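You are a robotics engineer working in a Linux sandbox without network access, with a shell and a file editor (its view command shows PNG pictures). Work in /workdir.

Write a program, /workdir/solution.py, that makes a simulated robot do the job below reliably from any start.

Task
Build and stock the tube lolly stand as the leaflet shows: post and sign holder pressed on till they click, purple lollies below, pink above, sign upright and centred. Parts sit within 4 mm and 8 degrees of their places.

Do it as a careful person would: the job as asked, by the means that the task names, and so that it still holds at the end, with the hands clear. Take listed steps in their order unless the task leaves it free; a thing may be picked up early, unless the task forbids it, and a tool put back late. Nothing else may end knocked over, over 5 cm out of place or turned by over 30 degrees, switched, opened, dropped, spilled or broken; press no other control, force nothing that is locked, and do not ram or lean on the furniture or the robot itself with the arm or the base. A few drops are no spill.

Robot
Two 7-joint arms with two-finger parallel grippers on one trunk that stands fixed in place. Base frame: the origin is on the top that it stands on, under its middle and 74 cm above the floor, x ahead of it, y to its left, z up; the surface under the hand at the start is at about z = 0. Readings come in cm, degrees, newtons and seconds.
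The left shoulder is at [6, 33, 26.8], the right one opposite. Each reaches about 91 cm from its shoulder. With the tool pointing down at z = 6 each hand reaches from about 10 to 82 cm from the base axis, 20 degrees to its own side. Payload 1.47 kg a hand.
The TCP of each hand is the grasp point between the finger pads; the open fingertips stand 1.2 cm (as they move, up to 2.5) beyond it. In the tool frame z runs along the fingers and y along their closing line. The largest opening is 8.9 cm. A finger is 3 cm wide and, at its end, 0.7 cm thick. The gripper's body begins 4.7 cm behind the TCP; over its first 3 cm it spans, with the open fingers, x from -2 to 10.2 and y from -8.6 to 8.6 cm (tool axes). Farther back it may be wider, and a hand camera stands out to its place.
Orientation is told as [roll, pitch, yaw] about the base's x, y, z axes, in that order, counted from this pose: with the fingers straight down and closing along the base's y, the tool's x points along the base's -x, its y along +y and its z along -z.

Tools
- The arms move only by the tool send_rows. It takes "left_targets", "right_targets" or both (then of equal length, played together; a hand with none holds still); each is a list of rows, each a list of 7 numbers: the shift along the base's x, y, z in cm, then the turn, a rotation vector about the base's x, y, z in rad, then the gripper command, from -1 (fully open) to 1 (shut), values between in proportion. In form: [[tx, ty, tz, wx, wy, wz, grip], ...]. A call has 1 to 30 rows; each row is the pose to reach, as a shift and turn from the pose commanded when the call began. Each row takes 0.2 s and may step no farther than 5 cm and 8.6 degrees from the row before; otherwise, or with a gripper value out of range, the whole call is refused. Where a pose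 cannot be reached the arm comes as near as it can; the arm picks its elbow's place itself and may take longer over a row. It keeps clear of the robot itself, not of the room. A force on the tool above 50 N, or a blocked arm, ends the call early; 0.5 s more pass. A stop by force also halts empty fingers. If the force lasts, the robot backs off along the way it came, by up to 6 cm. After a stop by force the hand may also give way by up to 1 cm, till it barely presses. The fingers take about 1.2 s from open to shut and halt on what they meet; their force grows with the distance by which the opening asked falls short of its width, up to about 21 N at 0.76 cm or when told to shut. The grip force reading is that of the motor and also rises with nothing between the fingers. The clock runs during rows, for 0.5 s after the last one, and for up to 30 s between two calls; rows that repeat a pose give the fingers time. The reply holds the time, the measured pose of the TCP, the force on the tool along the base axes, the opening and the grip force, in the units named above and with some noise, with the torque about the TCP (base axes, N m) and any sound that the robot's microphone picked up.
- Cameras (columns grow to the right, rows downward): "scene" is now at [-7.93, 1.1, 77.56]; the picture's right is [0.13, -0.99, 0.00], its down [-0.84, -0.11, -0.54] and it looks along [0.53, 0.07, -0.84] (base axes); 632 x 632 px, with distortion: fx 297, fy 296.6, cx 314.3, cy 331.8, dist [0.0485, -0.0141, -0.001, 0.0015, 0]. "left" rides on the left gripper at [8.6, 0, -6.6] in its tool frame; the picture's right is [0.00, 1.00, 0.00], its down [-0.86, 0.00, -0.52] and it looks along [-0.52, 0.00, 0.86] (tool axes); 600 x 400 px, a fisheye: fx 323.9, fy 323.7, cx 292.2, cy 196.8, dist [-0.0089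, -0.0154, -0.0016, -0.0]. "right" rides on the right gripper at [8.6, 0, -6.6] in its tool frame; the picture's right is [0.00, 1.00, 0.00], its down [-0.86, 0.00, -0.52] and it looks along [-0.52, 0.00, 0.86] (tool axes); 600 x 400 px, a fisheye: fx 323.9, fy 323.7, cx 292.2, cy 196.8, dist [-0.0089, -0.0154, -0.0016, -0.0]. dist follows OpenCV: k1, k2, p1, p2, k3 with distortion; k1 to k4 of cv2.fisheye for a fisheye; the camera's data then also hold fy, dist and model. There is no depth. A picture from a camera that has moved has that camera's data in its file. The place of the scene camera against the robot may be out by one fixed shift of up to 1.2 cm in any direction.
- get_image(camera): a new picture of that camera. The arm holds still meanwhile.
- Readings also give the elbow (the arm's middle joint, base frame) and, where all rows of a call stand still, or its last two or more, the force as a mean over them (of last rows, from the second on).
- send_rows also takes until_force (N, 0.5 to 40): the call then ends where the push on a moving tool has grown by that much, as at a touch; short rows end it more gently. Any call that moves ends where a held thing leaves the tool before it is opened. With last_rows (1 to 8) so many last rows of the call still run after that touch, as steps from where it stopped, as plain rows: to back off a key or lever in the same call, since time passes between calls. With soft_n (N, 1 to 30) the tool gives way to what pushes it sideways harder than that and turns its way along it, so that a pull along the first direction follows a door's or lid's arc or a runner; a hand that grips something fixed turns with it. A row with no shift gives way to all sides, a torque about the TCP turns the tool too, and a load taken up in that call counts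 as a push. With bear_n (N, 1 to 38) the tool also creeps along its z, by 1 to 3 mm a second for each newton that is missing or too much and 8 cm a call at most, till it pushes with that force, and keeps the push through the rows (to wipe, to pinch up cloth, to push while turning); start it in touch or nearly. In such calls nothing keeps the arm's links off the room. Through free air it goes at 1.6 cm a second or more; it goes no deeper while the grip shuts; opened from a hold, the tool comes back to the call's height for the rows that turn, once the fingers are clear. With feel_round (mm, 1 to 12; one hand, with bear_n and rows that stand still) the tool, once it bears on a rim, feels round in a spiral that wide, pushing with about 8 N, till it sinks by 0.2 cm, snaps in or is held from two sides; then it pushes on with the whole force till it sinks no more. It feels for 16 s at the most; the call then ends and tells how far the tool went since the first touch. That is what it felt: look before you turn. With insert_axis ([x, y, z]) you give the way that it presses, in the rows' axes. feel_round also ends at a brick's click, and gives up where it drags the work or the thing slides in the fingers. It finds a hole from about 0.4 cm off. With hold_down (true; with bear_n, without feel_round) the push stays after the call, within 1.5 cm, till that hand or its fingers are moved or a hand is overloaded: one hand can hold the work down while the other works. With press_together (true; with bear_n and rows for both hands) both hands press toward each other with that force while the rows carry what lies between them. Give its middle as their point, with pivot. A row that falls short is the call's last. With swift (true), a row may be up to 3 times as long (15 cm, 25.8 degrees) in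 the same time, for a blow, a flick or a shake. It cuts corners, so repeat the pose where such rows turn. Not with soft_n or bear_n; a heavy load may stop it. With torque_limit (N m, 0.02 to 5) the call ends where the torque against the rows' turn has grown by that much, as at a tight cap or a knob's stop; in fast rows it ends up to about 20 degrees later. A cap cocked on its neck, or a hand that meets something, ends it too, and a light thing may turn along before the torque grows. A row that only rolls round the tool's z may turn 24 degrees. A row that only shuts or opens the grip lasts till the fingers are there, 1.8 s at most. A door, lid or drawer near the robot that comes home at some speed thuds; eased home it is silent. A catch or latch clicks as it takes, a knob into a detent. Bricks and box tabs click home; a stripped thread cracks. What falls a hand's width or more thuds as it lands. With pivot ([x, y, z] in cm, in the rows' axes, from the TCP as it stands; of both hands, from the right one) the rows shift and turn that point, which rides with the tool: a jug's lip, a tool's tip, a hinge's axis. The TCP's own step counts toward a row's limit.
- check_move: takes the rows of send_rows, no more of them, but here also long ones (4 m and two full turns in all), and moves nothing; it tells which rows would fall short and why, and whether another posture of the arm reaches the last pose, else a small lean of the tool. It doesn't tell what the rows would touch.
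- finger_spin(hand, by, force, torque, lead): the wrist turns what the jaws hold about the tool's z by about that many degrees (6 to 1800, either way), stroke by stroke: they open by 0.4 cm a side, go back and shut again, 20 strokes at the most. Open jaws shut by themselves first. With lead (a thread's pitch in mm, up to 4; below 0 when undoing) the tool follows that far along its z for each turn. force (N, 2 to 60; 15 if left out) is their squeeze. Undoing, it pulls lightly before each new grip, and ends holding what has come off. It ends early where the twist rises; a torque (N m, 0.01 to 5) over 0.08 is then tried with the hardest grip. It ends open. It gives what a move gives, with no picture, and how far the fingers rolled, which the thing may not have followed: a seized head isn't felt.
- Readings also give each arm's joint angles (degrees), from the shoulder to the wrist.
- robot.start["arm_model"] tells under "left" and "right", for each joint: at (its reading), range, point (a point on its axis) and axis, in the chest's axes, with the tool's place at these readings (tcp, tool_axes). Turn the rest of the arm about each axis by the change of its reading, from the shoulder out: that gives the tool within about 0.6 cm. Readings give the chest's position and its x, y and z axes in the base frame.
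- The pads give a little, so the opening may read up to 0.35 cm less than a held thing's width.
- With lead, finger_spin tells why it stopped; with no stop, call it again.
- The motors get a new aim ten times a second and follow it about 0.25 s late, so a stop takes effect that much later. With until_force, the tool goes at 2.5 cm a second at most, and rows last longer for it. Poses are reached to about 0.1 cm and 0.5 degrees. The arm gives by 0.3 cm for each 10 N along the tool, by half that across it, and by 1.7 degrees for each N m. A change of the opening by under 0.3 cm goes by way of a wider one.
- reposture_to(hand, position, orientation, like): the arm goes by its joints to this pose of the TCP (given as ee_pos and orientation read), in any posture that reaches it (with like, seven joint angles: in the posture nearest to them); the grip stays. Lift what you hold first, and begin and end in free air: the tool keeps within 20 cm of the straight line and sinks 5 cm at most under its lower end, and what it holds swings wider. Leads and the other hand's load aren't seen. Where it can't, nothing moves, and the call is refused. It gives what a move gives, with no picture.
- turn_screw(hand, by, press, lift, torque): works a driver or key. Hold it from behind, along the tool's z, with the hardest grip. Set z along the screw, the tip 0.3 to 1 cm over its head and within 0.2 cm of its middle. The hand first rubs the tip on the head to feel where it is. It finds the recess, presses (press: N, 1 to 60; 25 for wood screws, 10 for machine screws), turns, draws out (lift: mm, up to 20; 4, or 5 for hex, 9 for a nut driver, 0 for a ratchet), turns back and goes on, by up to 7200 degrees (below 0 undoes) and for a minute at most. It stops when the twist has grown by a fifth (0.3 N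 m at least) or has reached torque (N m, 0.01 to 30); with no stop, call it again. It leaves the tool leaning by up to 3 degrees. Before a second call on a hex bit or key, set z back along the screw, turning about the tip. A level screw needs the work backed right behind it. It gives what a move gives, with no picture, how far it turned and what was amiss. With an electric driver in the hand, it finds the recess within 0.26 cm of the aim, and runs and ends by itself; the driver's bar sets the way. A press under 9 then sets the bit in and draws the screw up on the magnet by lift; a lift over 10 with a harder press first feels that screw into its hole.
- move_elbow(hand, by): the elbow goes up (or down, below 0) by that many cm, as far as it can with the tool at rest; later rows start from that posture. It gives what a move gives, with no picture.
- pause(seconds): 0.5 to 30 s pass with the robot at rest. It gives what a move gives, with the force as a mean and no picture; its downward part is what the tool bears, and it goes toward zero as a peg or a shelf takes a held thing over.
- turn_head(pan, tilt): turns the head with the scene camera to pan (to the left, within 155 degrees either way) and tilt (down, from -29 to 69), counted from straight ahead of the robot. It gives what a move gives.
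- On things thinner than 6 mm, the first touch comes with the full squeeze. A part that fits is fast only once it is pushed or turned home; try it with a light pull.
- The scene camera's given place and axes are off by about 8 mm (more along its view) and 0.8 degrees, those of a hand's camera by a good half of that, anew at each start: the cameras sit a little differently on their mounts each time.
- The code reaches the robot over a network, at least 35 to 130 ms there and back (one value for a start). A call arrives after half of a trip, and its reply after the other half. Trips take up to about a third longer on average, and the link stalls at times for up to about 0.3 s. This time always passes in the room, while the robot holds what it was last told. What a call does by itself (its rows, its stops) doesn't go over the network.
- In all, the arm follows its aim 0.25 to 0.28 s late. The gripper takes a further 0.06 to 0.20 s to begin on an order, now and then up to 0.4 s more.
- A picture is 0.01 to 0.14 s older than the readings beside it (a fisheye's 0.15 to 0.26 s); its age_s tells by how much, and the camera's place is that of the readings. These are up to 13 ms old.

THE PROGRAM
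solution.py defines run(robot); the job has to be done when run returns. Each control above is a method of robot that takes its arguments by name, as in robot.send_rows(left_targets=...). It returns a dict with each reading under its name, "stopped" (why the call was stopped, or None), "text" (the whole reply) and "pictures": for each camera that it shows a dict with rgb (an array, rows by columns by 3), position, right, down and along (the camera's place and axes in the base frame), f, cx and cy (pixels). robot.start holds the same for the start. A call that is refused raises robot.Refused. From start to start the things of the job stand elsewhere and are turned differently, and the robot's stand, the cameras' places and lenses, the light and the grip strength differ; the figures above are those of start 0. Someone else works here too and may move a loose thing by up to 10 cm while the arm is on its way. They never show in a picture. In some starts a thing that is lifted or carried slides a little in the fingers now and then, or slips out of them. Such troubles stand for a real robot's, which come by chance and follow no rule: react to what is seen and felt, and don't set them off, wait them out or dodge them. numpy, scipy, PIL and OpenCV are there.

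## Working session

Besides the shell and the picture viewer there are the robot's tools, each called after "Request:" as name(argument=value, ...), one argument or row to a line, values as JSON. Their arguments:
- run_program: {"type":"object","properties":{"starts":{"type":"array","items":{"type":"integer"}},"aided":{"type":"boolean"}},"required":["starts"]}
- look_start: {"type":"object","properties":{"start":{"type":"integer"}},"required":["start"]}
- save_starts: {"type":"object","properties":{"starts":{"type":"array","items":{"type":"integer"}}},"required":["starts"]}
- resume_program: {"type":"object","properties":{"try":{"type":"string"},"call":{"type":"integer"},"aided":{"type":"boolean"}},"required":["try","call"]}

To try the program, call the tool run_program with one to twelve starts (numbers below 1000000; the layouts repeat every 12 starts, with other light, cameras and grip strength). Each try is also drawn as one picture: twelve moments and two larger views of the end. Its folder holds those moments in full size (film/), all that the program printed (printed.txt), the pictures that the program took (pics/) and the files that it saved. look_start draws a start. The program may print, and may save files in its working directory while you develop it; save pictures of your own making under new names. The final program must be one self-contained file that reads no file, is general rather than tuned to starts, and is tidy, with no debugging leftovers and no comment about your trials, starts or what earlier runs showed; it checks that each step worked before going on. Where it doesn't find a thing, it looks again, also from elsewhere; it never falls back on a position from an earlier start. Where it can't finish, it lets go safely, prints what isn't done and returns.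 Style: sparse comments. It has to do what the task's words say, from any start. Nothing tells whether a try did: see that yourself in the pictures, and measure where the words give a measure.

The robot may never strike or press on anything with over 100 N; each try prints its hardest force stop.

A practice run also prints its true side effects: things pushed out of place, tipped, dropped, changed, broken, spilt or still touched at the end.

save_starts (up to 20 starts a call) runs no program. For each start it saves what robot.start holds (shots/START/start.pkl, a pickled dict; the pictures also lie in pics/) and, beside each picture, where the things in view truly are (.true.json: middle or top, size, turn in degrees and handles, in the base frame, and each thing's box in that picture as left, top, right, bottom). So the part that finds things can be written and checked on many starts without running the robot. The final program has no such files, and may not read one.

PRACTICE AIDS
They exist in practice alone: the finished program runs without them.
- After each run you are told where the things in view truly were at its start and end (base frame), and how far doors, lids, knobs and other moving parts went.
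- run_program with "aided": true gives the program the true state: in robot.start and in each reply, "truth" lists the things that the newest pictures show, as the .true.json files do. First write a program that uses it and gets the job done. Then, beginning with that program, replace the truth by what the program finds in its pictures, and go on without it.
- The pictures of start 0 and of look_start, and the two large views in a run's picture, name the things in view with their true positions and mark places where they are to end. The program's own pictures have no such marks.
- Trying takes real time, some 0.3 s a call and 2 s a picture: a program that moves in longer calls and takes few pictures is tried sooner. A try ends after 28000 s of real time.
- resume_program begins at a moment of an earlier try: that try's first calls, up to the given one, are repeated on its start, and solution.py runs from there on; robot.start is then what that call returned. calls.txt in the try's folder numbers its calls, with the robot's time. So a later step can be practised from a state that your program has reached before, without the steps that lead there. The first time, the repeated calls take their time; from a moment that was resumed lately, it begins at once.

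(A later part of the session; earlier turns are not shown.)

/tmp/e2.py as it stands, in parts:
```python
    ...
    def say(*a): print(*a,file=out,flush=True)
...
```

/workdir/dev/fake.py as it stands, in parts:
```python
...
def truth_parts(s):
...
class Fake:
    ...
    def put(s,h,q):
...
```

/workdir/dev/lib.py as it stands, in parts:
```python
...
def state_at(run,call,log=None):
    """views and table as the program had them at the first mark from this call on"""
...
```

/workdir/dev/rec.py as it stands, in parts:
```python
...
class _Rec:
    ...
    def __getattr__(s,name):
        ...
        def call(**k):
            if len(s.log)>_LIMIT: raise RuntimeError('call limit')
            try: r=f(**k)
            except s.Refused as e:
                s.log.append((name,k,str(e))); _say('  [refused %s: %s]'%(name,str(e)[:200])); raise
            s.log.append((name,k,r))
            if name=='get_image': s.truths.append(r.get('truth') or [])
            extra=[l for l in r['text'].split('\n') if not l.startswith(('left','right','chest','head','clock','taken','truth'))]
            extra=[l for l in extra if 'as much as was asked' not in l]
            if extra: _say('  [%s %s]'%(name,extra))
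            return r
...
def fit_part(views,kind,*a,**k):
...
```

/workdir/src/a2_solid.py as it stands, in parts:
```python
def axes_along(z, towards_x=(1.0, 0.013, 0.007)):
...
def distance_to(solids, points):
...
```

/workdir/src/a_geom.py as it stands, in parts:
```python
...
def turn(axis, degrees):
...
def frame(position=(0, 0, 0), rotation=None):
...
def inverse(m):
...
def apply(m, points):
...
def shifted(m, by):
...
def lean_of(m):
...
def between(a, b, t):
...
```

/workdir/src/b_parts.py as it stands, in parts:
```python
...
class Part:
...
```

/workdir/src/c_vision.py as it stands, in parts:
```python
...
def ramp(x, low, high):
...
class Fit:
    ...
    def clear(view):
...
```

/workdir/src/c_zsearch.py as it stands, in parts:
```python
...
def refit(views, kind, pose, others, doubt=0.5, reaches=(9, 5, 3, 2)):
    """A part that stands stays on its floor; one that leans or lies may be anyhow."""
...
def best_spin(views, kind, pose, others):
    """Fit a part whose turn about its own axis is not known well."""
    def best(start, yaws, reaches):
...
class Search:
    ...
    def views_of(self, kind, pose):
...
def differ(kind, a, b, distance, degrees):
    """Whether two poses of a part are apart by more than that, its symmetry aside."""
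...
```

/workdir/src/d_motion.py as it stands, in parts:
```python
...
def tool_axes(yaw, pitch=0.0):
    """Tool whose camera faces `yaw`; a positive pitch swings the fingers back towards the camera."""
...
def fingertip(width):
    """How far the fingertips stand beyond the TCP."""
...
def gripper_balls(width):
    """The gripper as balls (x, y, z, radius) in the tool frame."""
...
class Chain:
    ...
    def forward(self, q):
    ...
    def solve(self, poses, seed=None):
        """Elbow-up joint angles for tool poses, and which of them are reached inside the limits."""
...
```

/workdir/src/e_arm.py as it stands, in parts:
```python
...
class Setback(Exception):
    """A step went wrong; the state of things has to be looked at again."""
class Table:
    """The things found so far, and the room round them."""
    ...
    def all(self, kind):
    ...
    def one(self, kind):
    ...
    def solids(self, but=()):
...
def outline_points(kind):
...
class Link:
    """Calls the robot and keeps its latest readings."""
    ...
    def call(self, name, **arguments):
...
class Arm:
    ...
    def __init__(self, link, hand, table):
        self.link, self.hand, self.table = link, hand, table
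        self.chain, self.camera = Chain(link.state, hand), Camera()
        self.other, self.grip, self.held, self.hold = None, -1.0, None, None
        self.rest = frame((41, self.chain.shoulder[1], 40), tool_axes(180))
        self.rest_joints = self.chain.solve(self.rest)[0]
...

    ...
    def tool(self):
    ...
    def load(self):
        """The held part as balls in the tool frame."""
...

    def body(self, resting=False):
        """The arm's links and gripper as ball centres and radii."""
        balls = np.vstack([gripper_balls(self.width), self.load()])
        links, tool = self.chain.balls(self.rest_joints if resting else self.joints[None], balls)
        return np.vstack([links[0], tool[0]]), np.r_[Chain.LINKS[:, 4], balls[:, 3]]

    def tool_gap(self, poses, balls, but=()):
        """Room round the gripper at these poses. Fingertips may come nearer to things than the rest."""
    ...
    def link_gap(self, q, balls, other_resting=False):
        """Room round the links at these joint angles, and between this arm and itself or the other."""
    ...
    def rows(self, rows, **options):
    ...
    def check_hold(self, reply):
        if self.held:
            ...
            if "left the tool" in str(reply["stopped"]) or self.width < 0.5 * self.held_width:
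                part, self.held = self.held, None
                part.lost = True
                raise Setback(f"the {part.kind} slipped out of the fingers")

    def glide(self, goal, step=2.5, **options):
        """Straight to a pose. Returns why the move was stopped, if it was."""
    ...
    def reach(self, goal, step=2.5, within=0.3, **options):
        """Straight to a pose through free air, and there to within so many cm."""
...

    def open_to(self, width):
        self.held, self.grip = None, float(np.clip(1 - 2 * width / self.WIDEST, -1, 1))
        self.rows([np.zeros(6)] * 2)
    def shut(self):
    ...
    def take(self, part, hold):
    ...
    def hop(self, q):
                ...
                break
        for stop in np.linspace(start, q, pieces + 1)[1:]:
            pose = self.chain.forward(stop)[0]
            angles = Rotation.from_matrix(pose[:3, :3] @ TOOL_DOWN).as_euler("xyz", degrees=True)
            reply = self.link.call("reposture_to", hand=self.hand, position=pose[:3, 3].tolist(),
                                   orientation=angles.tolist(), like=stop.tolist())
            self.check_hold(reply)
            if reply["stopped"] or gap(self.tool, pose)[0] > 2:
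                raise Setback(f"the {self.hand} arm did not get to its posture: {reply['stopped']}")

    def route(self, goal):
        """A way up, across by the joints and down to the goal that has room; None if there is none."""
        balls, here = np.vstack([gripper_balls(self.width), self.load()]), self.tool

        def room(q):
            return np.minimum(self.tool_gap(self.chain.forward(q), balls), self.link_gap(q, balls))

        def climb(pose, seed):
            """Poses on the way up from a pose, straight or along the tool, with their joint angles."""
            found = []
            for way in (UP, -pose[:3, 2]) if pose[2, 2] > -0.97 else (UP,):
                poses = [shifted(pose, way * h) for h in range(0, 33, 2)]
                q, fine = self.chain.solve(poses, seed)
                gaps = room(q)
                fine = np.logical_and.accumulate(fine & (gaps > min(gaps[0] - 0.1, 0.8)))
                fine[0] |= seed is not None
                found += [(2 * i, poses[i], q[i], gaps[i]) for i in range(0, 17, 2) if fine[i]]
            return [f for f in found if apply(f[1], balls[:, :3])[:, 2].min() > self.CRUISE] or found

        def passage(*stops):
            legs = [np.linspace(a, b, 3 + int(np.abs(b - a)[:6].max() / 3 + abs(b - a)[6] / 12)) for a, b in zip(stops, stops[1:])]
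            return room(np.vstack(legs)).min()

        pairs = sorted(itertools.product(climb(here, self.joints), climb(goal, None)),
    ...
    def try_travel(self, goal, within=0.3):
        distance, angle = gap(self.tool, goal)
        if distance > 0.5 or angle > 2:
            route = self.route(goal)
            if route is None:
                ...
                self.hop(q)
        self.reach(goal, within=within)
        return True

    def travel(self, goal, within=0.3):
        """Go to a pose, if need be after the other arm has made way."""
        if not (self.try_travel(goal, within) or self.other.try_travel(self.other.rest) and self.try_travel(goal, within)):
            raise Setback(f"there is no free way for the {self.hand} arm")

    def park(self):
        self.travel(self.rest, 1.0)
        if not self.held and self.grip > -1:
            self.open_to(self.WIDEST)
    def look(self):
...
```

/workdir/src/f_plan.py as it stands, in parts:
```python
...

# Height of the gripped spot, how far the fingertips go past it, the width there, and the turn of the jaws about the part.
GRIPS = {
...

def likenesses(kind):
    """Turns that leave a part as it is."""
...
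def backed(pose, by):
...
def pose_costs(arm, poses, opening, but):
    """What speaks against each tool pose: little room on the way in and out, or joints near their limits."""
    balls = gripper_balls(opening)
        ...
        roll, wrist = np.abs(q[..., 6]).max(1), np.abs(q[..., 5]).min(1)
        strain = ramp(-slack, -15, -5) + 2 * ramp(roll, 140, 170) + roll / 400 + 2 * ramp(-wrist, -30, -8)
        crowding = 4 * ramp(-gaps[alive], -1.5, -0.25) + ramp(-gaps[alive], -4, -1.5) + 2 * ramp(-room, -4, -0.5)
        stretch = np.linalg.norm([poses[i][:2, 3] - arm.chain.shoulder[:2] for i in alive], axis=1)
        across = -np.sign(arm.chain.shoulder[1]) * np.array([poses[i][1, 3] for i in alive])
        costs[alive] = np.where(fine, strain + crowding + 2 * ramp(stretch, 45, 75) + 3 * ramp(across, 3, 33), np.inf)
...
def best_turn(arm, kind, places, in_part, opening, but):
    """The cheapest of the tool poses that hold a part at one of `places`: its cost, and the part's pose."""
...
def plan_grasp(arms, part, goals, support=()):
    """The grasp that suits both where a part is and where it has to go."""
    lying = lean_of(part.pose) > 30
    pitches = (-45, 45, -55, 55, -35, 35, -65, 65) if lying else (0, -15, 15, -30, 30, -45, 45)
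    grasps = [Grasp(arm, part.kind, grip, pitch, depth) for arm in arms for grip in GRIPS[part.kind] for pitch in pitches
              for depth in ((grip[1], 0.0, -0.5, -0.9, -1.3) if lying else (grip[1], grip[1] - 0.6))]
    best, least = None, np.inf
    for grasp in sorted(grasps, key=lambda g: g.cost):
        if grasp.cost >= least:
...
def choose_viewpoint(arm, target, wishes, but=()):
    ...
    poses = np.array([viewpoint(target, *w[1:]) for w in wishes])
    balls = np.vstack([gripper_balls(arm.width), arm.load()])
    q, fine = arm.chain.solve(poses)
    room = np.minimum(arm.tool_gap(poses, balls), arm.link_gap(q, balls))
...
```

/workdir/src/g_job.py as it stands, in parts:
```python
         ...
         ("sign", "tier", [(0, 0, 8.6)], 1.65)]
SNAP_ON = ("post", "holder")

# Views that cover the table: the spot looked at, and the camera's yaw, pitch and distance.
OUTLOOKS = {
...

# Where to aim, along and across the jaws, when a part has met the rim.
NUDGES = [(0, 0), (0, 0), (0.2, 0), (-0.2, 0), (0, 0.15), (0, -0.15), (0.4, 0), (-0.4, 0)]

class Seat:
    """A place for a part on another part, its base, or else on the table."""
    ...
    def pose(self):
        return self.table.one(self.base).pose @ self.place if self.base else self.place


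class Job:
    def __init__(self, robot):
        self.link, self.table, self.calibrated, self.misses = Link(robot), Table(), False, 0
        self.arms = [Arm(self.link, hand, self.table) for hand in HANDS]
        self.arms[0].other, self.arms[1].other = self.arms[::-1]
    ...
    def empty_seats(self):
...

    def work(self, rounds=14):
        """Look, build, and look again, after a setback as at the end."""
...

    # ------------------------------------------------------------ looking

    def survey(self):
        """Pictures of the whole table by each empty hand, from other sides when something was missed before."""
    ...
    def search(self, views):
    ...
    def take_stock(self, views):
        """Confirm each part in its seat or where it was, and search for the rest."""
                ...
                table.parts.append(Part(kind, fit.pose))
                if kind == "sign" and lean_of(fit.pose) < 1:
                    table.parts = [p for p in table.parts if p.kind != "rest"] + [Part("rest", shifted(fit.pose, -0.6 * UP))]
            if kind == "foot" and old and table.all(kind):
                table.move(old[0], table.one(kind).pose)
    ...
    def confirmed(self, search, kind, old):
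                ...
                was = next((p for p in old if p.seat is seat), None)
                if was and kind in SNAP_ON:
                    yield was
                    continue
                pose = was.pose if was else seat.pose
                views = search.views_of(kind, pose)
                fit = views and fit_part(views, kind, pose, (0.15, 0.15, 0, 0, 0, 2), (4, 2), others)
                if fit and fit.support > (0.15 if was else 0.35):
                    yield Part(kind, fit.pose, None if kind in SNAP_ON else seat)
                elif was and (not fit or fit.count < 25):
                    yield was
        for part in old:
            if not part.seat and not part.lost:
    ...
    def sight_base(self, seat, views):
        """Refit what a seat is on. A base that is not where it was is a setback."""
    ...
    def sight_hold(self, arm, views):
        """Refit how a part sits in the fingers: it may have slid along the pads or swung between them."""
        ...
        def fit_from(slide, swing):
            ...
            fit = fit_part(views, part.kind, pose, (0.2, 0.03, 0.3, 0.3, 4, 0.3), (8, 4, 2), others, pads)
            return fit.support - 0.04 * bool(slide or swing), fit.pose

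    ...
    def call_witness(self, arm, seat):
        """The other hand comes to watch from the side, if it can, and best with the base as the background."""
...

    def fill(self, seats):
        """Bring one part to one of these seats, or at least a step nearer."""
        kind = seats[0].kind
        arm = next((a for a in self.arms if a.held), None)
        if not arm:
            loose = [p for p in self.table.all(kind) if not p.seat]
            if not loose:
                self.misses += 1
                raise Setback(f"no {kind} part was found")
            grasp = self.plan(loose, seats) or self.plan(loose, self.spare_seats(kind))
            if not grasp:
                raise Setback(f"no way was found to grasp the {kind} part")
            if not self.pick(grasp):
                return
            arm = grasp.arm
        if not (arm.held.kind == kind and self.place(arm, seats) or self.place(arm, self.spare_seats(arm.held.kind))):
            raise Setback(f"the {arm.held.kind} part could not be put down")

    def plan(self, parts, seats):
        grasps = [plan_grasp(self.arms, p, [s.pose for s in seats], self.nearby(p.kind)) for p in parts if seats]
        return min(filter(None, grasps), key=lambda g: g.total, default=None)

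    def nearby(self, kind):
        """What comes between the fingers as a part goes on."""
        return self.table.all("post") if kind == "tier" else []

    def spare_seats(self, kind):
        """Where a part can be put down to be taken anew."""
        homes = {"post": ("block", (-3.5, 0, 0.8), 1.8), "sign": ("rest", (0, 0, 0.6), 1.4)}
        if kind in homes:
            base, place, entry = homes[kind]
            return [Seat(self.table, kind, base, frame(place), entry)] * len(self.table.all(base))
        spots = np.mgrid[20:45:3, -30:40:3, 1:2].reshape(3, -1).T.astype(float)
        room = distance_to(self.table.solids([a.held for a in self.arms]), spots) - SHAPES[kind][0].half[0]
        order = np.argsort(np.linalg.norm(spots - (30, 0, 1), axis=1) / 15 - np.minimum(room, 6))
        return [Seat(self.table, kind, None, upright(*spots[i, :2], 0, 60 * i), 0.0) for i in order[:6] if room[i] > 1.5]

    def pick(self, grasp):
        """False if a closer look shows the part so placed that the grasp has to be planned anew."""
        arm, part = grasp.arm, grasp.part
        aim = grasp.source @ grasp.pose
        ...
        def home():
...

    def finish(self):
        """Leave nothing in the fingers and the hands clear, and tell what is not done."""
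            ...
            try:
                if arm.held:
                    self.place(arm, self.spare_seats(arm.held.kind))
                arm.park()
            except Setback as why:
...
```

View /workdir/pics/a.png

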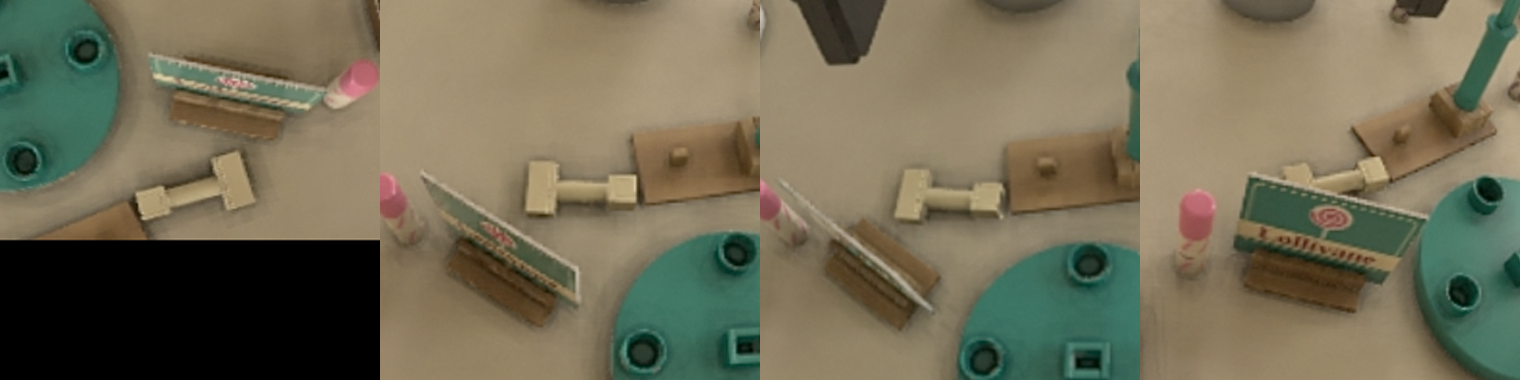

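```bash
cd /workdir && sed -n 126,140p runs/013_start9/dev.txt | cut -c1-200; cat > /tmp/t10.py <<'E'
exec(open('/workdir/dev/lib.py').read());exec(open('/workdir/dev/fake.py').read())
m,T,cams=state_at('013_start9',505)
for p in T.parts:
    U,_,Vt=np.linalg.svd(p.pose[:3,:3]);p.pose[:3,:3]=U@Vt
R=Fake(9);L=Link(R);A=[Arm(L,h,T) for h in HANDS];A[0].other,A[1].other=A[1],A[0]
for a in A: R.put(a.hand,a.rest_joints[0])
part=[p for p in T.all('pink') if p.pose[2,3]<1][0];print(part.pose[:3,3])
foot=T.one('foot')
g=plan_grasp(A,part,[foot.pose@frame((*c,13.)) for c in TIER_CUPS]);a=g.arm;a.open_to(g.opening)
goal=backed(g.source@g.pose,7);print(a.hand,g.total,goal)
balls=gripper_balls(a.width)
for way in (UP,-goal[:3,2]):
    poses=[shifted(goal,way*h) for h in range(0,33,2)];q,f=a.chain.solve(poses)
    print(f.astype(int),'\n',a.tool_gap(a.chain.forward(q),balls),'\n',a.link_gap(q,balls),'\n',q[[0,4,8]])
print(a.route(goal))
E
python3 /tmp/t10.py
```

```text
 457    picked True w 2.14
 463    base err[-0.04  0.03 -0.   -0.18 -1.  ] sup [0.33 0.44] n500 moved 0.02
 463    hold err[-0.11  0.05 -0.01  0.    1.1 ] sup [0.87 0.46] n100 tip moved [-0.03 -0.03 -0.03] swing -1.3
 468    push True off [ 0.   -0.06  0.06] F [-0.6 -0.4  0.6]
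 472    placed True seat err[-0.04  0.    0.    0.    0.  ] sup [0.53 0.42] n15
 472 PICK pink right [  4.57 -15.78   0.  ] lean 0 cost 4.2 pitch 30
 474   ! pick there is no free way for the right arm
 510 STOCK 13 views; edges -57.5 62.0 
 510       pink seated [30.72  5.83 13.  ] lean 0 err[-0.08 -0.27  0.    0.    0.  ]
 510       missing [] empty 2
 510 PICK pink right [  4.69 -15.78   0.  ] lean 0 cost 4.2 pitch 30
 511   ! pick there is no free way for the right arm
 546 STOCK 13 views; edges -57.5 62.0 
 546       holder  [ 17.05 -19.11   2.22] lean 91 err[-17.47 -18.42 -16.88 -88.98  91.48]
 546       missing ['tier', 'pink'] empty 7
[  4.69 -15.78   0.  ]
left 7.482515245539995 [[  0.35   0.87  -0.35   7.59]
 [  0.61  -0.5   -0.61 -10.76]
 [ -0.71   0.    -0.71  12.4 ]
 [  0.     0.     0.     1.  ]]
[1 1 1 1 1 1 1 1 1 1 1 1 1 1 1 1 1] 
 [3.54 4.06 5.07 5.7  6.03 6.37 6.71 7.06 7.4  7.76 8.   8.   8.   8.   8.   8.   8.  ] 
 [7.   7.   7.   7.   7.   6.9  6.32 6.01 6.01 5.79 5.19 4.74 4.43 4.24 4.17 4.2  4.33] 
 [[ 83.13  -5.59   0.   150.27  97.09  25.31  54.22]
 [ 82.42 -19.06   0.   151.77  72.09  26.95  81.37]
 [ 79.59 -28.08   0.   147.95  53.02  35.01 101.54]]
[1 1 1 1 1 1 1 1 1 1 1 1 1 1 1 1 1] 
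 [3.54 4.25 4.53 4.73 5.21 6.27 7.7  8.   7.92 8.   8.   8.   8.   8.   8.   8.   8.  ] 
 [ 7.    7.    7.    7.    7.    5.2   3.03  1.25 -0.08 -0.96 -1.38 -1.38 -1.   -0.31  0.64  1.77  3.03] 
 [[ 83.13  -5.59   0.   150.27  97.09  25.31  54.22]
 [ 74.14 -24.86   0.   159.56  72.88  32.07  73.89]
 [ 59.2  -41.55   0.   161.88  54.76  49.09  85.49]]
(array([[ 1.,  0.,  0., 41.],
       [ 0., -1.,  0., 33.],
       [ 0., -0., -1., 40.],
       [ 0.,  0.,  0.,  1.]]), [array([ 83.19, -12.73,   0.  , 151.52,  84.63,  25.18,  68.05])])
```

```bash
cd /workdir && sed -i "s/state_at('013_start9',505)/state_at('013_start9',472)/; s/g=plan_grasp(A,/g=plan_grasp(A[1:],/" /tmp/t10.py && python3 /tmp/t10.py; python3 dev/calls.py 013_start9 466 476 q | cut -c1-260; python3 - <<'E'
import pickle,numpy as np
m=[m for m in pickle.load(open('/workdir/runs/013_start9/marks.pkl','rb')) if m[0]==472][0]
for k,p,s,l in m[2]: print(k,p[:3,3].round(1),np.linalg.det(p).round(4))
E
```

```text
[  4.57 -15.78   0.  ]
right 8.32253393370334 [[ -0.68   0.26   0.68  -1.02]
 [  0.18   0.97  -0.18 -14.28]
 [ -0.71   0.    -0.71  12.4 ]
 [  0.     0.     0.     1.  ]]
[1 1 1 1 1 1 1 1 1 1 1 1 1 1 1 1 1] 
 [4.44 4.52 4.52 4.53 4.57 4.62 4.46 4.28 4.1  3.93 3.78 3.63 3.5  3.37 3.26 3.16 3.08] 
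 [ 6.58  6.22  5.8   5.45  5.15  4.78  4.45  4.2   4.02  3.87  3.82  3.83  3.57  2.27  1.28 -0.19 -1.89] 
 [[135.03 -10.14   0.   150.87 -20.96  80.81 -18.68]
 [136.23 -19.7    0.   144.8  -20.    95.77 -23.32]
 [137.29 -24.36   0.   135.33 -20.39 109.36 -27.4 ]]
[1 1 1 1 1 1 1 1 1 1 1 1 1 1 1 1 1] 
 [4.44 4.35 4.32 4.47 4.78 5.23 5.8  6.47 7.22 8.   8.   8.   8.   8.   8.   8.   8.  ] 
 [6.58 6.77 6.88 7.   7.   7.   7.   7.   7.   7.   6.93 6.4  5.89 5.42 4.98 4.61 4.32] 
 [[135.03 -10.14   0.   150.87 -20.96  80.81 -18.68]
 [140.05  -7.45   0.   137.17 -17.36  92.36 -18.95]
 [143.67  -1.96   0.   121.27 -15.31 103.2  -19.02]]
None
466 send_r right {'rows': (1, [0.12, 0.01, -0.02, 0.01, 0.0, -0.0, 1.0])} ([30.77, 6.27, 22.95], [55.9, 0.1, 8.0, 117.1, -14.9, 65.2, -75.9], 2.14, '')
467 send_r right {'rows': (1, [-0.03, -0.01, -0.14, -0.0, -0.0, 0.01, 1.0])} ([30.75, 6.24, 22.81], [55.9, 0.0, 8.0, 117.4, -15.0, 64.8, -76.3], 2.14, '')
468 send_r right {'until_force': 3, 'rows': (17, [0.0, 0.0, -3.2, 0.0, 0.0, 0.0, 1.0])} ([30.73, 6.24, 20.87], [55.8, 1.3, 8.2, 119.1, -15.9, 62.4, -75.2], 2.14, 'stopped in row 13 (right hand)')
469 send_r right {'rows': (2, [0.0, 0.0, 0.0, 0.0, 0.0, 0.0, 0.32])} ([30.73, 6.24, 20.86], [55.8, 1.3, 8.2, 119.1, -15.9, 62.4, -75.2], 3.01, '')
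470 send_r right {'rows': (4, [-1.2, 0.81, 5.82, 0.0, 0.0, 0.0, 0.32])} ([29.53, 7.01, 26.67], [56.4, -1.0, 9.6, 112.1, -14.4, 71.7, -76.1], 3.01, '')
471 get_im right {} 
472 get_im left {} 
473 repost left {'position': [41.0, 33.0, 40.0], 'orientation': [-0.0, 0.0, -180.0], 'like': [0.0, -22.9, 0.0, 111.1, -0.0, 91.9, 0.0]} ([41.02, 33.06, 39.98], [0.3, -22.7, -0.3, 110.9, -0.1, 92.0, 0.2], 8.85, '')
474 send_r right {'rows': (2, [0.0, 0.0, 0.0, 0.0, 0.0, 0.0, 0.16])} ([29.56, 7.02, 26.72], [56.4, -0.9, 9.6, 111.9, -14.4, 71.9, -76.1], 3.72, '')
475 repost right {'position': [41.0, -33.0, 40.0], 'orientation': [0.0, 0.0, 180.0], 'like': [0.0, -22.9, 0.0, 111.0, 0.0, 91.9, 0.0]} ([41.0, -33.02, 40.04], [-0.1, -22.9, 0.0, 111.0, 0.1, 91.9, -0.4], 3.72, '')
leaflet [46.3 -1.7  0. ] 1.0
foot [33.6  3.1  0. ] 0.9996
tier [33.6  3.1 12.6] 0.9865
post [33.6  3.1  2. ] 0.9992
sign [ 15.8 -14.    0.6] 1.0
rest [ 15.8 -14.    0. ] 1.0
tray [ 34.3 -34.    0. ] 1.0
tray [27.9 33.9  0. ] 1.0
block [13.   0.7  0. ] 1.0
purple [33.6 -3.5  1.8] 0.9992
purple [27.1  3.1  1.8] 0.9992
purple [40.2  2.9  1.8] 0.9992
purple [33.7  9.6  1.8] 0.9992
pink [36.3  0.1 13. ] 0.963
pink [30.8  6.1 13. ] 0.9373
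pink [  4.6 -15.8   0. ] 1.0
pink [30.4  0.5 13. ] 0.9616
holder [33.6  3.1 15.1] 0.9632
```

```bash
cd /workdir && python3 - <<'E'
p='src/e_arm.py';s=open(p).read()
s=s.replace('''        self.other, self.grip, self.held, self.hold = None, -1.0, None, None
''','''        self.other, self.grip, self.held, self.hold, self.shunned = None, -1.0, None, None, []
''')
s=s.replace('''    def body(self, resting=False):
        """The arm's links and gripper as ball centres and radii."""
        balls = np.vstack([gripper_balls(self.width), self.load()])
''','''    def hand_balls(self):
        return np.vstack([gripper_balls(self.width), self.load()])

    def body(self, resting=False):
        """The arm's links and gripper as ball centres and radii."""
        balls = self.hand_balls()
''')
s=s.replace('''                part, self.held = self.held, None
                part.lost = True
''','''                part, self.held.lost = self.held, True
                self.open_to(self.held_width + 1.0)
''')
s=s.replace('''    def open_to(self, width):''','''    def bear(self, force, rows, **options):
        """Creep straight down till the tool bears with that force."""
        return self.rows([np.zeros(6)] * rows, bear_n=force, insert_axis=[0, 0, -1], **options)

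    def open_to(self, width):''')
a=s.index('        for stop in np.linspace(start, q, pieces + 1)[1:]:');b=s.index('        def climb(pose, seed):')
s=s[:a]+'''        for stop in np.linspace(start, q, pieces + 1)[1:]:
            pose = self.chain.forward(stop)[0]
            angles = Rotation.from_matrix(pose[:3, :3] @ TOOL_DOWN).as_euler("xyz", degrees=True)
            try:
                reply = self.link.call("reposture_to", hand=self.hand, position=pose[:3, 3].tolist(),
                                       orientation=angles.tolist(), like=stop.tolist())
            except Setback:
                for q in np.linspace(self.joints, stop, 2 + int(np.abs(stop - self.joints).max() / 10))[1:]:
                    self.reach(self.chain.forward(q)[0], within=1.0)
                continue
            self.check_hold(reply)
            if reply["stopped"] or gap(self.tool, pose)[0] > 2:
                raise Setback(f"the {self.hand} arm did not get to its posture: {reply['stopped']}")

    def is_near(self, goal):
        """Whether a short straight way leads to the goal, above the small things and with room."""
        (distance, angle), balls = gap(self.tool, goal), self.hand_balls()
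        if distance > 15 or angle > 25:
            return False
        poses = [between(self.tool, goal, t) for t in np.linspace(0, 1, 8)]
        q, fine = self.chain.solve(poses, self.joints)
        return (fine.all() and min(apply(p, balls[:, :3])[:, 2].min() for p in poses) > self.CRUISE
                and min(self.tool_gap(poses, balls).min(), self.link_gap(q, balls).min()) > 1.5)

    def route(self, goal):
        """A way up, across by the joints and down to the goal that has room; None if there is none."""
        balls, here = self.hand_balls(), self.tool

        def room(q):
            return np.minimum(self.tool_gap(self.chain.forward(q), balls), self.link_gap(q, balls))

'''+s[b:]
s=s.replace('''        if distance > 0.5 or angle > 2:
''','''        if (distance > 0.5 or angle > 2) and not self.is_near(goal):
''')
s=s.replace('''    def travel(self, goal, within=0.3):
        """Go to a pose, if need be after the other arm has made way."""
        if not (self.try_travel(goal, within) or self.other.try_travel(self.other.rest) and self.try_travel(goal, within)):
            raise Setback(f"there is no free way for the {self.hand} arm")

    def park(self):
        self.travel(self.rest, 1.0)
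''','''    def travel(self, goal, within=0.3):
        """Go to a pose, if need be after the other arm has made way. False if there is no way."""
        return self.try_travel(goal, within) or self.other.try_travel(self.other.rest, 1.0) and self.try_travel(goal, within)

    def park(self):
        if not self.travel(self.rest, 1.0):
            raise Setback(f"there is no free way for the {self.hand} arm")
''')
open(p,'w').write(s)

p='src/f_plan.py';s=open(p).read()
a=s.index('# Height of the gripped spot');b=s.index('def likenesses')
s=s[:a]+'''# Height of the gripped spot, how far the fingertips go past it, the width there, and how the jaws stand to the part.
ACROSS, SIDEWAYS, ENDWISE = np.eye(3), turn("z", 90), turn("x", 90)
GRIPS = {
    "post": [(12.2, 1.3, 0.83, ACROSS), (8.6, 1.0, 2.06, ACROSS), (8.6, 1.0, 2.06, SIDEWAYS)],
    "tier": [(1.9, 0.8, 2.05, ACROSS)],
    "holder": [(6.9, 1.3, 1.4, ACROSS), (6.9, 1.3, 4.0, SIDEWAYS)],
    "sign": [(7.6, 1.4, 0.3, ACROSS)],
} | dict.fromkeys(LOLLIES, [(6.6, 1.3, 2.12, ACROSS)])
LYING_GRIPS = {
    "post": [(height, 1.0, 2.06, turn("z", yaw)) for height in (8.6, 5.0) for yaw in range(0, 180, 30)],
    "holder": [(3.9, 0.6, 1.2, SIDEWAYS), (3.9, 0.6, 1.2, ACROSS), (0.9, 0.6, 2.0, SIDEWAYS), (0.9, 0.6, 1.6, ACROSS)],
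} | dict.fromkeys(LOLLIES, [(4.0, 1.3, 2.12, ACROSS), (1.2, 1.3, 2.12, ACROSS), (4.0, 0.9, 8.0, ENDWISE)])


class Grasp:
    """A way for one arm to take a part: the tool's pose in the part's frame, and the openings."""

    def __init__(self, arm, kind, grip, pitch, depth, cost):
        height, _, self.width, jaws = grip
        axes = jaws @ tool_axes(0, pitch)
        self.arm, self.kind, self.cost = arm, kind, cost
        self.pose = frame(height * UP + axes[:, 2] * (depth - fingertip(self.width)), axes)
        self.opening = min(self.width + (0.6 if kind == "tier" else 1.6), Arm.WIDEST)


def grasps_of(arm, part):
    """A lying part is gripped aslant so that it can be stood up, or else from above."""
    kind, lying = part.kind, lean_of(part.pose) > 30
    for rank, grip in enumerate(GRIPS[kind] + LYING_GRIPS.get(kind, []) * int(lying)):
        if not lying:
            for pitch, less in itertools.product((0, -15, 15, -30, 30, -45, 45), (0, 0.6)):
                yield Grasp(arm, kind, grip, pitch, grip[1] - less, abs(pitch) / 15 + 0.2 * (pitch > 0) + 3 * rank + 2 * less)
        elif grip[3] is ENDWISE:
            yield Grasp(arm, kind, grip, 0, grip[1], 12)
        else:
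            for pitch, bite in itertools.product((-45, 45, -30, 30, -60, 60, -90, 90, -120, 120), (1.3, 0.85, 0.55)):
                depth = (bite - 1.5 * abs(np.cos(np.radians(pitch)))) / abs(np.sin(np.radians(pitch)))
                yield Grasp(arm, kind, grip, pitch, depth, abs(abs(pitch) - 45) / 30 + min(rank, 2) + 3 * (1.3 - bite))


'''+s[b:]
s=s.replace('''        strain = ramp(-slack, -15, -5) + 2 * ramp(roll, 140, 170) + roll / 400 + 2 * ramp(-wrist, -30, -8)
''','''        strain = ramp(-slack, -15, -5) + 2 * ramp(roll, 140, 170) + roll / 400 + 2 * ramp(-wrist, -30, -8)
        strain += 3 * ramp(np.abs(q[:, 0, 0]), 100, 140)
        strain += [6 * sum(np.less(gap(poses[i], failed), (8, 25)).all() for failed in arm.shunned) for i in alive]
''')
s=s.replace('''"""What speaks against each tool pose: little room on the way in and out, or joints near their limits."""''','''"""What speaks against each tool pose: little room on the way in and out, joints near their limits, or a failure there."""''')
a=s.index('    lying = lean_of(part.pose) > 30\n    pitches');b=s.index('    best, least = None, np.inf')
s=s[:a]+s[b:]
s=s.replace("for grasp in sorted(grasps, key=lambda g: g.cost):","for grasp in sorted((g for arm in arms for g in grasps_of(arm, part)), key=lambda g: g.cost):")
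s=s.replace("    balls = np.vstack([gripper_balls(arm.width), arm.load()])\n    q, fine = arm.chain.solve(poses)","    balls = arm.hand_balls()\n    q, fine = arm.chain.solve(poses)")
open(p,'w').write(s)
E
grep -n "arm.travel\|\.travel(" src/*.py
```

```text
src/e_arm.py:284:        if not self.travel(self.rest, 1.0):
src/g_job.py:233:        arm.travel(backed(aim, 7))
src/g_job.py:276:        arm.travel(aim(seat.entry + 2.0))
```

```bash
cd /workdir && python3 - <<'E'
p='src/g_job.py';s=open(p).read()
a=s.index('# Where to aim, along');b=s.index('class Seat:')
s=s[:a].rstrip()+'\n\n\n'+s[b:]
s=s.replace('''        self.link, self.table, self.calibrated, self.misses = Link(robot), Table(), False, 0
''','''        self.link, self.table, self.calibrated, self.misses, self.homes = Link(robot), Table(), False, 0, {}
''')
a=s.index('    def work(self');b=s.index('    # ------------------------------------------------------------ looking')
s=s[:a]+'''    def work(self):
        """Look, build, and look again, after a setback as at the end."""
        for _ in range(14):
            try:
                self.take_stock(self.survey())
                if not self.empty_seats():
                    return
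                for _ in range(20):
                    if seats := self.empty_seats():
                        self.fill([s for s in seats if s.kind == seats[0].kind])
            except Setback as why:
                print(f"Setback: {why}.")
                if self.misses > 5:
                    return

'''+s[b:]
s=s.replace('''                if kind == "sign" and lean_of(fit.pose) < 1:
                    table.parts = [p for p in table.parts if p.kind != "rest"] + [Part("rest", shifted(fit.pose, -0.6 * UP))]
''','''                if kind in HOME_DEPTH and lean_of(fit.pose) < 1:
                    self.homes[kind] = Seat(table, kind, None, fit.pose, HOME_DEPTH[kind])
                    if kind == "sign":
                        table.parts = [p for p in table.parts if p.kind != "rest"] + [Part("rest", shifted(fit.pose, -0.6 * UP))]
''')
s=s.replace('''SNAP_ON = ("post", "holder")
''','''SNAP_ON = ("post", "holder")
HOME_DEPTH = {"post": 1.8, "sign": 1.4}
''')
s=s.replace('''                if was and kind in SNAP_ON:
                    yield was
                    continue
                pose = was.pose if was else seat.pose
                views = search.views_of(kind, pose)
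                fit = views and fit_part(views, kind, pose, (0.15, 0.15, 0, 0, 0, 2), (4, 2), others)
                if fit and fit.support > (0.15 if was else 0.35):
                    yield Part(kind, fit.pose, None if kind in SNAP_ON else seat)
                elif was and (not fit or fit.count < 25):
                    yield was
''','''                pose = was.pose if was else seat.pose
                views = search.views_of(kind, pose)
                fit = views and fit_part(views, kind, pose, (0.15, 0.15, 0.3, 0, 0, 2), (6, 4, 2), others)
                if was and (kind in (*SNAP_ON, "tier") or not fit or fit.count < 25 or fit.support > 0.15):
                    yield was
                elif fit and fit.support > 0.35:
                    yield Part(kind, fit.pose, seat if kind not in SNAP_ON and seat.holds(fit.pose) else None)
''')
s=s.replace('''        return self.table.one(self.base).pose @ self.place if self.base else self.place
''','''        return self.table.one(self.base).pose @ self.place if self.base else self.place

    def holds(self, pose):
        return gap(self.pose, pose)[0] < 0.35 and lean_of(pose) < 6
''')
a=s.index('    def fill(self, seats):');b=s.index('    def finish(self):')
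s=s[:a]+'''    def fill(self, seats):
        """Bring one part to one of these seats, or at least a step nearer."""
        kind = seats[0].kind
        arm = next((a for a in self.arms if a.held), None)
        if not arm:
            loose = [p for p in self.table.all(kind) if not p.seat]
            grasp = self.plan(loose, lambda part: seats) or self.plan(loose, self.spare_seats)
            if not grasp:
                self.misses += 1
                raise Setback(f"no way was found to grasp the {kind} part" if loose else f"no {kind} part was found")
            if not self.pick(grasp):
                return
            arm = grasp.arm
        if not (arm.held.kind == kind and self.place(arm, seats) or self.place(arm, self.spare_seats(arm.held))):
            raise Setback(f"the {arm.held.kind} part could not be put down")

    def plan(self, parts, seats_for):
        grasps = [plan_grasp(self.arms, p, [s.pose for s in seats], self.nearby(p.kind)) for p in parts if (seats := seats_for(p))]
        return min(filter(None, grasps), key=lambda g: g.total, default=None)

    def nearby(self, kind):
        """What comes between the fingers as a part goes on."""
        return self.table.all("post") if kind == "tier" else []

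    def spare_seats(self, part):
        """Where a part can be put down to be taken anew: where it came from, or standing or lying in the clear."""
        kind, others = part.kind, self.table.solids([a.held for a in self.arms])
        seats, outline = [self.homes[kind]] if kind in self.homes else [], outline_points(kind)
        attitudes = [] if kind in HOME_DEPTH else [turn("z", yaw) for yaw in ((0,) if kind in LOLLIES else (0, 90))]
        if kind in LYING_GRIPS and lean_of(part.pose) > 30:
            level = turn("y", 90) @ axes_along(part.pose[:3, 2], -UP).T @ part.pose[:3, :3]
            attitudes += [turn("z", yaw) @ level for yaw in (120, 180, 240)]
        spots = np.mgrid[20:48:2, -40:44:2, 1:2].reshape(3, -1).T.astype(float)
        merit = np.minimum(distance_to(others, spots), 10) - np.linalg.norm(spots - (32, 0, 1), axis=1) / 15
        for _ in range(3):
            spot = spots[merit.argmax()]
            merit[np.linalg.norm(spots - spot, axis=1) < 10] = -np.inf
            for rotation in attitudes:
                points = outline @ rotation.T
                pose = frame((*(spot - points.mean(0))[:2], -points[:, 2].min()), rotation)
                if distance_to(others, apply(pose, outline)).min() > 2:
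                    seats.append(Seat(self.table, kind, None, pose, 0.0))
        return seats

    def pick(self, grasp):
        """False if the grasp has to be planned anew, as there is no way to it or a closer look tells against it."""
        arm, part = grasp.arm, grasp.part
        aim = grasp.source @ grasp.pose
        arm.other.park()
        arm.open_to(grasp.opening)
        views = []
        if part.kind in ("sign", "post") or lean_of(part.pose) > 1:
            views = [arm.look() for side in (-6, 6) if arm.try_travel(aim @ frame((0, side, -9)), 1.0)]
        if not arm.travel(backed(aim, 7)):
            arm.shunned.append(aim)
            return False
        views.append(arm.look())
        others = self.table.solids([part])
        fit = (best_spin(views, part.kind, grasp.source, others) if part.kind == "post" else
               refit(views, part.kind, grasp.source, others, 0.5, (16, 8, 4, 2)))
        if fit.support < 0.25 or fit.each[-1] < 0.2 and part.kind != "sign":
            part.lost = True
            raise Setback(f"the {part.kind} part is not where it was")
        part.pose, aim = fit.pose, fit.pose @ grasp.pose
        if np.isinf(pose_costs(arm, [aim], grasp.opening, [part])[0]) and differ(part.kind, fit.pose, grasp.source, 0.3, 4):
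            return False
        try:
            self.seize(grasp, aim)
        except Setback:
            arm.shunned.append(aim)
            arm.open_to(grasp.opening)
            arm.glide(backed(aim, 7))
            raise
        return True

    @staticmethod
    def seize(grasp, aim):
        arm, part = grasp.arm, grasp.part
        arm.reach(backed(aim, 4), within=0.2)
        arm.reach(aim, 0.5, 0.2, until_force=4)
        arm.shut()
        if abs(arm.width - grasp.width) > 0.4 or arm.width < 0.05:
            raise Setback(f"the fingers shut to {arm.width:.1f} cm on the {part.kind} part")
        planned, seen = inverse(grasp.pose), inverse(arm.tool) @ part.pose
        arm.take(part, shifted(planned, (seen - planned)[:3, 3] * (1, 0, 1)))
        if arm.glide(shifted(arm.tool, 3.5 * UP), 0.5, until_force=10):
            raise Setback(f"the {part.kind} part did not come free")

    def place(self, arm, seats):
        """Put the held part into the seat that suits the hold best. False if none suits or it does not go in."""
        part = arm.held

        def aim(height):
            return shifted(seat.pose @ likeness @ inverse(arm.hold), height * UP)

        for _ in range(4):
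            choices = [(*best_turn(arm, part.kind, [s.pose], inverse(arm.hold), arm.width + 0.8, [part, *self.nearby(part.kind)]), s)
                       for s in seats]
            cost, pose, seat = min(choices, key=lambda c: c[0], default=(np.inf, None, None))
            if np.isinf(cost):
                return False
            likeness = inverse(seat.pose) @ pose
            if arm.travel(aim(seat.entry + 2.0)):
                break
            arm.shunned.append(aim(0))
        else:
            return False
        watchers = [arm] + [arm.other] * self.call_witness(arm, seat)
        for _ in range(5):
            self.line_up(arm, seat, watchers, aim)
            if self.push_home(arm, seat):
                break
            arm.glide(shifted(arm.tool, (seat.pose[2, 3] + seat.entry + 1.0 - part.pose[2, 3]) * UP), 0.5)
        else:
            return False
        arm.open_to(arm.width + (0.6 if part.kind == "tier" else 0.9))
        part.pose, part.seat = seat.pose @ likeness, seat if seat in self.seats else None
        arm.reach(backed(arm.tool, 6), 1.5, 0.5)
        if part.seat and part.kind not in SNAP_ON:
            views = [a.look() for a in watchers]
            fit = fit_part(views, part.kind, part.pose, (0.2, 0.2, 0, 0, 0, 3), (6, 3, 2), self.table.solids([part]))
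            if fit.support < 0.2:
                part.seat = None
                raise Setback(f"the {part.kind} part does not show in its place")
            part.pose = fit.pose
        return True

    def line_up(self, arm, seat, watchers, aim):
        """Bring the held part just above its seat, till a look no longer changes the aim much."""
        for _ in range(3):
            place, hold = aim(0) @ arm.hold, arm.hold
            views = [a.look() for a in watchers]
            self.sight_base(seat, views)
            self.sight_hold(arm, views)
            goal = aim(seat.entry + 0.5)
            for _ in range(3):
                miss = (goal @ arm.hold - arm.held.pose)[:3, 3]
                if np.linalg.norm(miss * (1, 1, 0.5)) > 0.13 or gap(arm.tool, goal)[1] > 1:
                    if stopped := arm.glide(goal, 0.6, **({"until_force": 4} if miss[2] < -0.5 else {})):
                        raise Setback(f"the {arm.held.kind} part met something: {stopped}")
            if gap(place, aim(0) @ arm.hold)[0] < 0.35 and gap(hold, arm.hold)[0] < 0.35:
                return

    def push_home(self, arm, seat):
        """Feel for the opening and, once the part has entered, press it home."""
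        part, snaps = arm.held, self.link.snaps
        snap_on = part.kind in SNAP_ON and seat in self.seats

        def height():
            return part.pose[2, 3] - seat.pose[2, 3]

        if not seat.entry:
            arm.bear(2, 12)
            return height() < 0.8
        arm.bear(8 if snap_on else 4, 3, feel_round=5)
        if not snap_on:
            return height() < 0.6
        for force in (15, 22, 30):
            if self.link.snaps == snaps and height() < seat.entry - 0.1:
                arm.bear(force, 10)
        if self.link.snaps == snaps and height() < 0.4:
            return bool(arm.glide(shifted(arm.tool, 0.6 * UP), 0.1, until_force=2.5))
        return self.link.snaps > snaps

'''+s[b:]
s=s.replace('''                if arm.held:
                    self.place(arm, self.spare_seats(arm.held.kind))
''','''                if arm.held and not self.place(arm, self.spare_seats(arm.held)):
                    arm.glide(shifted(arm.tool, -arm.tool[2, 3] * UP), 0.5, until_force=3)
                    arm.open_to(arm.width + 1.0)
''')
s=s.replace("fit.support - 0.04 * bool(slide or swing)","fit.support - 0.07 * bool(slide or swing)")
open(p,'w').write(s)

p='src/e_arm.py';s=open(p).read()
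s=s.replace('''        self.reach(goal, within=within)
        return True
''','''        self.reach(goal, within=within, **({"until_force": 8} if self.held and goal[2, 3] < self.tool[2, 3] - 1 else {}))
        return True
''')
open(p,'w').write(s)

p='dev/rec.py';s=open(p).read()
s=s.replace("extra=[l for l in extra if 'as much as was asked' not in l]","extra=[l.replace('stopped in row 3 ','').replace('; the commanded pose is now the measured one','') for l in extra if 'as much as was asked' not in l]")
open(p,'w').write(s)
E
cat > /tmp/t1.py <<'E'
exec(open('/workdir/dev/lib.py').read());exec(open('/workdir/dev/fake.py').read())
import sys
def mkjob(s):
    R=Fake(s);J=Job(R);J.table.parts=truth_parts(s)
    for a in J.arms: R.put(a.hand,a.rest_joints[0])
    return R,J
def show(g): return '%s %s %s cost %.1f pitch %.0f w %.1f'%(g.kind,g.source[:3,3],g.arm.hand,g.total,lean_of(g.pose@frame(rotation=TOOL_DOWN)),g.width)
def step(R,J,part,seats,say=print):
    for i in range(4):
        t=time.time();g=J.plan([part],lambda p:seats);S=seats
        if not g: S=J.spare_seats(part);g=J.plan([part],lambda p:S)
        if not g: say('  NO PLAN',part.kind,part.pose[:3,3],'%.0fs'%(time.time()-t));return False
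        a=g.arm;a.open_to(g.opening)
        if not a.route(backed(g.source@g.pose,7)): a.shunned.append(g.source@g.pose);say('  no route',show(g));continue
        c,pose,seat=min([(*best_turn(a,part.kind,[s.pose],g.pose,g.width+.8,[part,*J.nearby(part.kind)]),s) for s in S],key=lambda c:c[0])
        if g.total>5 or S is not seats or i: say('  ',show(g),'direct' if S is seats else 'restage %s lean %.0f'%(pose[:3,3],lean_of(pose)),'%.0fs'%(time.time()-t))
        part.pose=pose
        if S is seats: part.seat=seat;return True
    return False
if __name__=='__main__':
  for s in map(int,sys.argv[1:]):
    R,J=mkjob(s);print('--',s)
    while seats:=J.empty_seats():
        seats=[x for x in seats if x.kind==seats[0].kind];loose=[p for p in J.table.all(seats[0].kind) if not p.seat]
        g=J.plan(loose,lambda p:seats) if len(loose)>1 else None;part=g.part if g else loose[0]
        if not step(R,J,part,seats): part.pose,part.seat=seats[0].pose,seats[0]
E
(python3 /tmp/t1.py 1 7 9 0 2 3 > /tmp/o1 2>&1 &) ; python3 /tmp/t1.py 4 5 6 8 10 11 2>&1; sleep 45; cat /tmp/o1
```

```text
-- 4
   tier [17.  18.2  0. ] right cost 5.3 pitch 0 w 2.0 direct 2s
   pink [  6.3 -22.3   0. ] right cost 11.6 pitch 45 w 2.1 direct 7s
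-- 5
-- 6
   purple [13.2 25.9  0. ] left cost 5.6 pitch 45 w 2.1 direct 4s
-- 8
   tier [13.4 19.2  0. ] left cost 5.8 pitch 30 w 2.0 direct 1s
  NO PLAN pink [ 37.1 -51.    0. ] 4s
   sign [ 11.6 -14.1   0.6] right cost 7.0 pitch 30 w 0.3 direct 4s
-- 10
-- 11
   tier [14.6 21.5  0. ] left cost 5.3 pitch 30 w 2.0 direct 2s
   pink [ 14.6 -19.5   0. ] left cost 6.0 pitch 15 w 2.1 direct 5s
```

```bash
cd /workdir && sleep 60; cat /tmp/o1; pgrep -f t1.py; sed -i 's/J.table.parts=truth_parts(s)/J.table.parts=truth_parts(s);J.table.right,J.table.left=-57.5,61.5/' /tmp/t1.py; python3 /tmp/t1.py 8
```

```text
4322
-- 8
   tier [13.4 19.2  0. ] left cost 5.8 pitch 30 w 2.0 direct 1s
```

```bash
cd /workdir && sleep 20; cat /tmp/o1; pgrep -f t1.py
```

```text
-- 1
   holder [23.87 -0.11  0.94] right cost 13.4 pitch 120 w 4.0 restage [ 44.14 -14.     0.8 ] lean 90 21s
   holder [ 44.14 -14.     0.8 ] left cost 14.4 pitch 120 w 4.0 restage [34.14 22.    0.8 ] lean 90 23s
   holder [34.14 22.    0.8 ] left cost 12.8 pitch 120 w 4.0 restage [24.14 28.    0.8 ] lean 90 28s
   holder [24.14 28.    0.8 ] left cost 12.8 pitch 120 w 4.0 restage [36.14 24.    0.8 ] lean 90 20s
-- 7
  NO PLAN purple [ 9.9 25.6  0. ] 5s
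  NO PLAN purple [32. 54.  0.] 3s
   holder [26.34  5.23  1.09] right cost 8.1 pitch 60 w 1.2 direct 11s
-- 9
   purple [ 8.1 43.8  0. ] left cost 6.5 pitch 45 w 2.1 direct 6s
   pink [  4.7 -15.8   0. ] left cost 7.9 pitch 30 w 2.1 direct 6s
-- 0
   holder [ 3.4 17.2  0. ] left cost 9.3 pitch 45 w 4.0 direct 3s
   pink [ 14.6 -18.    0. ] left cost 6.0 pitch 15 w 2.1 direct 5s
-- 2
   purple [12.8 24.4  0. ] left cost 6.2 pitch 45 w 2.1 direct 4s
  NO PLAN purple [44.7 54.   0. ] 4s
   tier [24.6 28.4  0. ] left cost 6.6 pitch 30 w 2.0 direct 1s
-- 3
```

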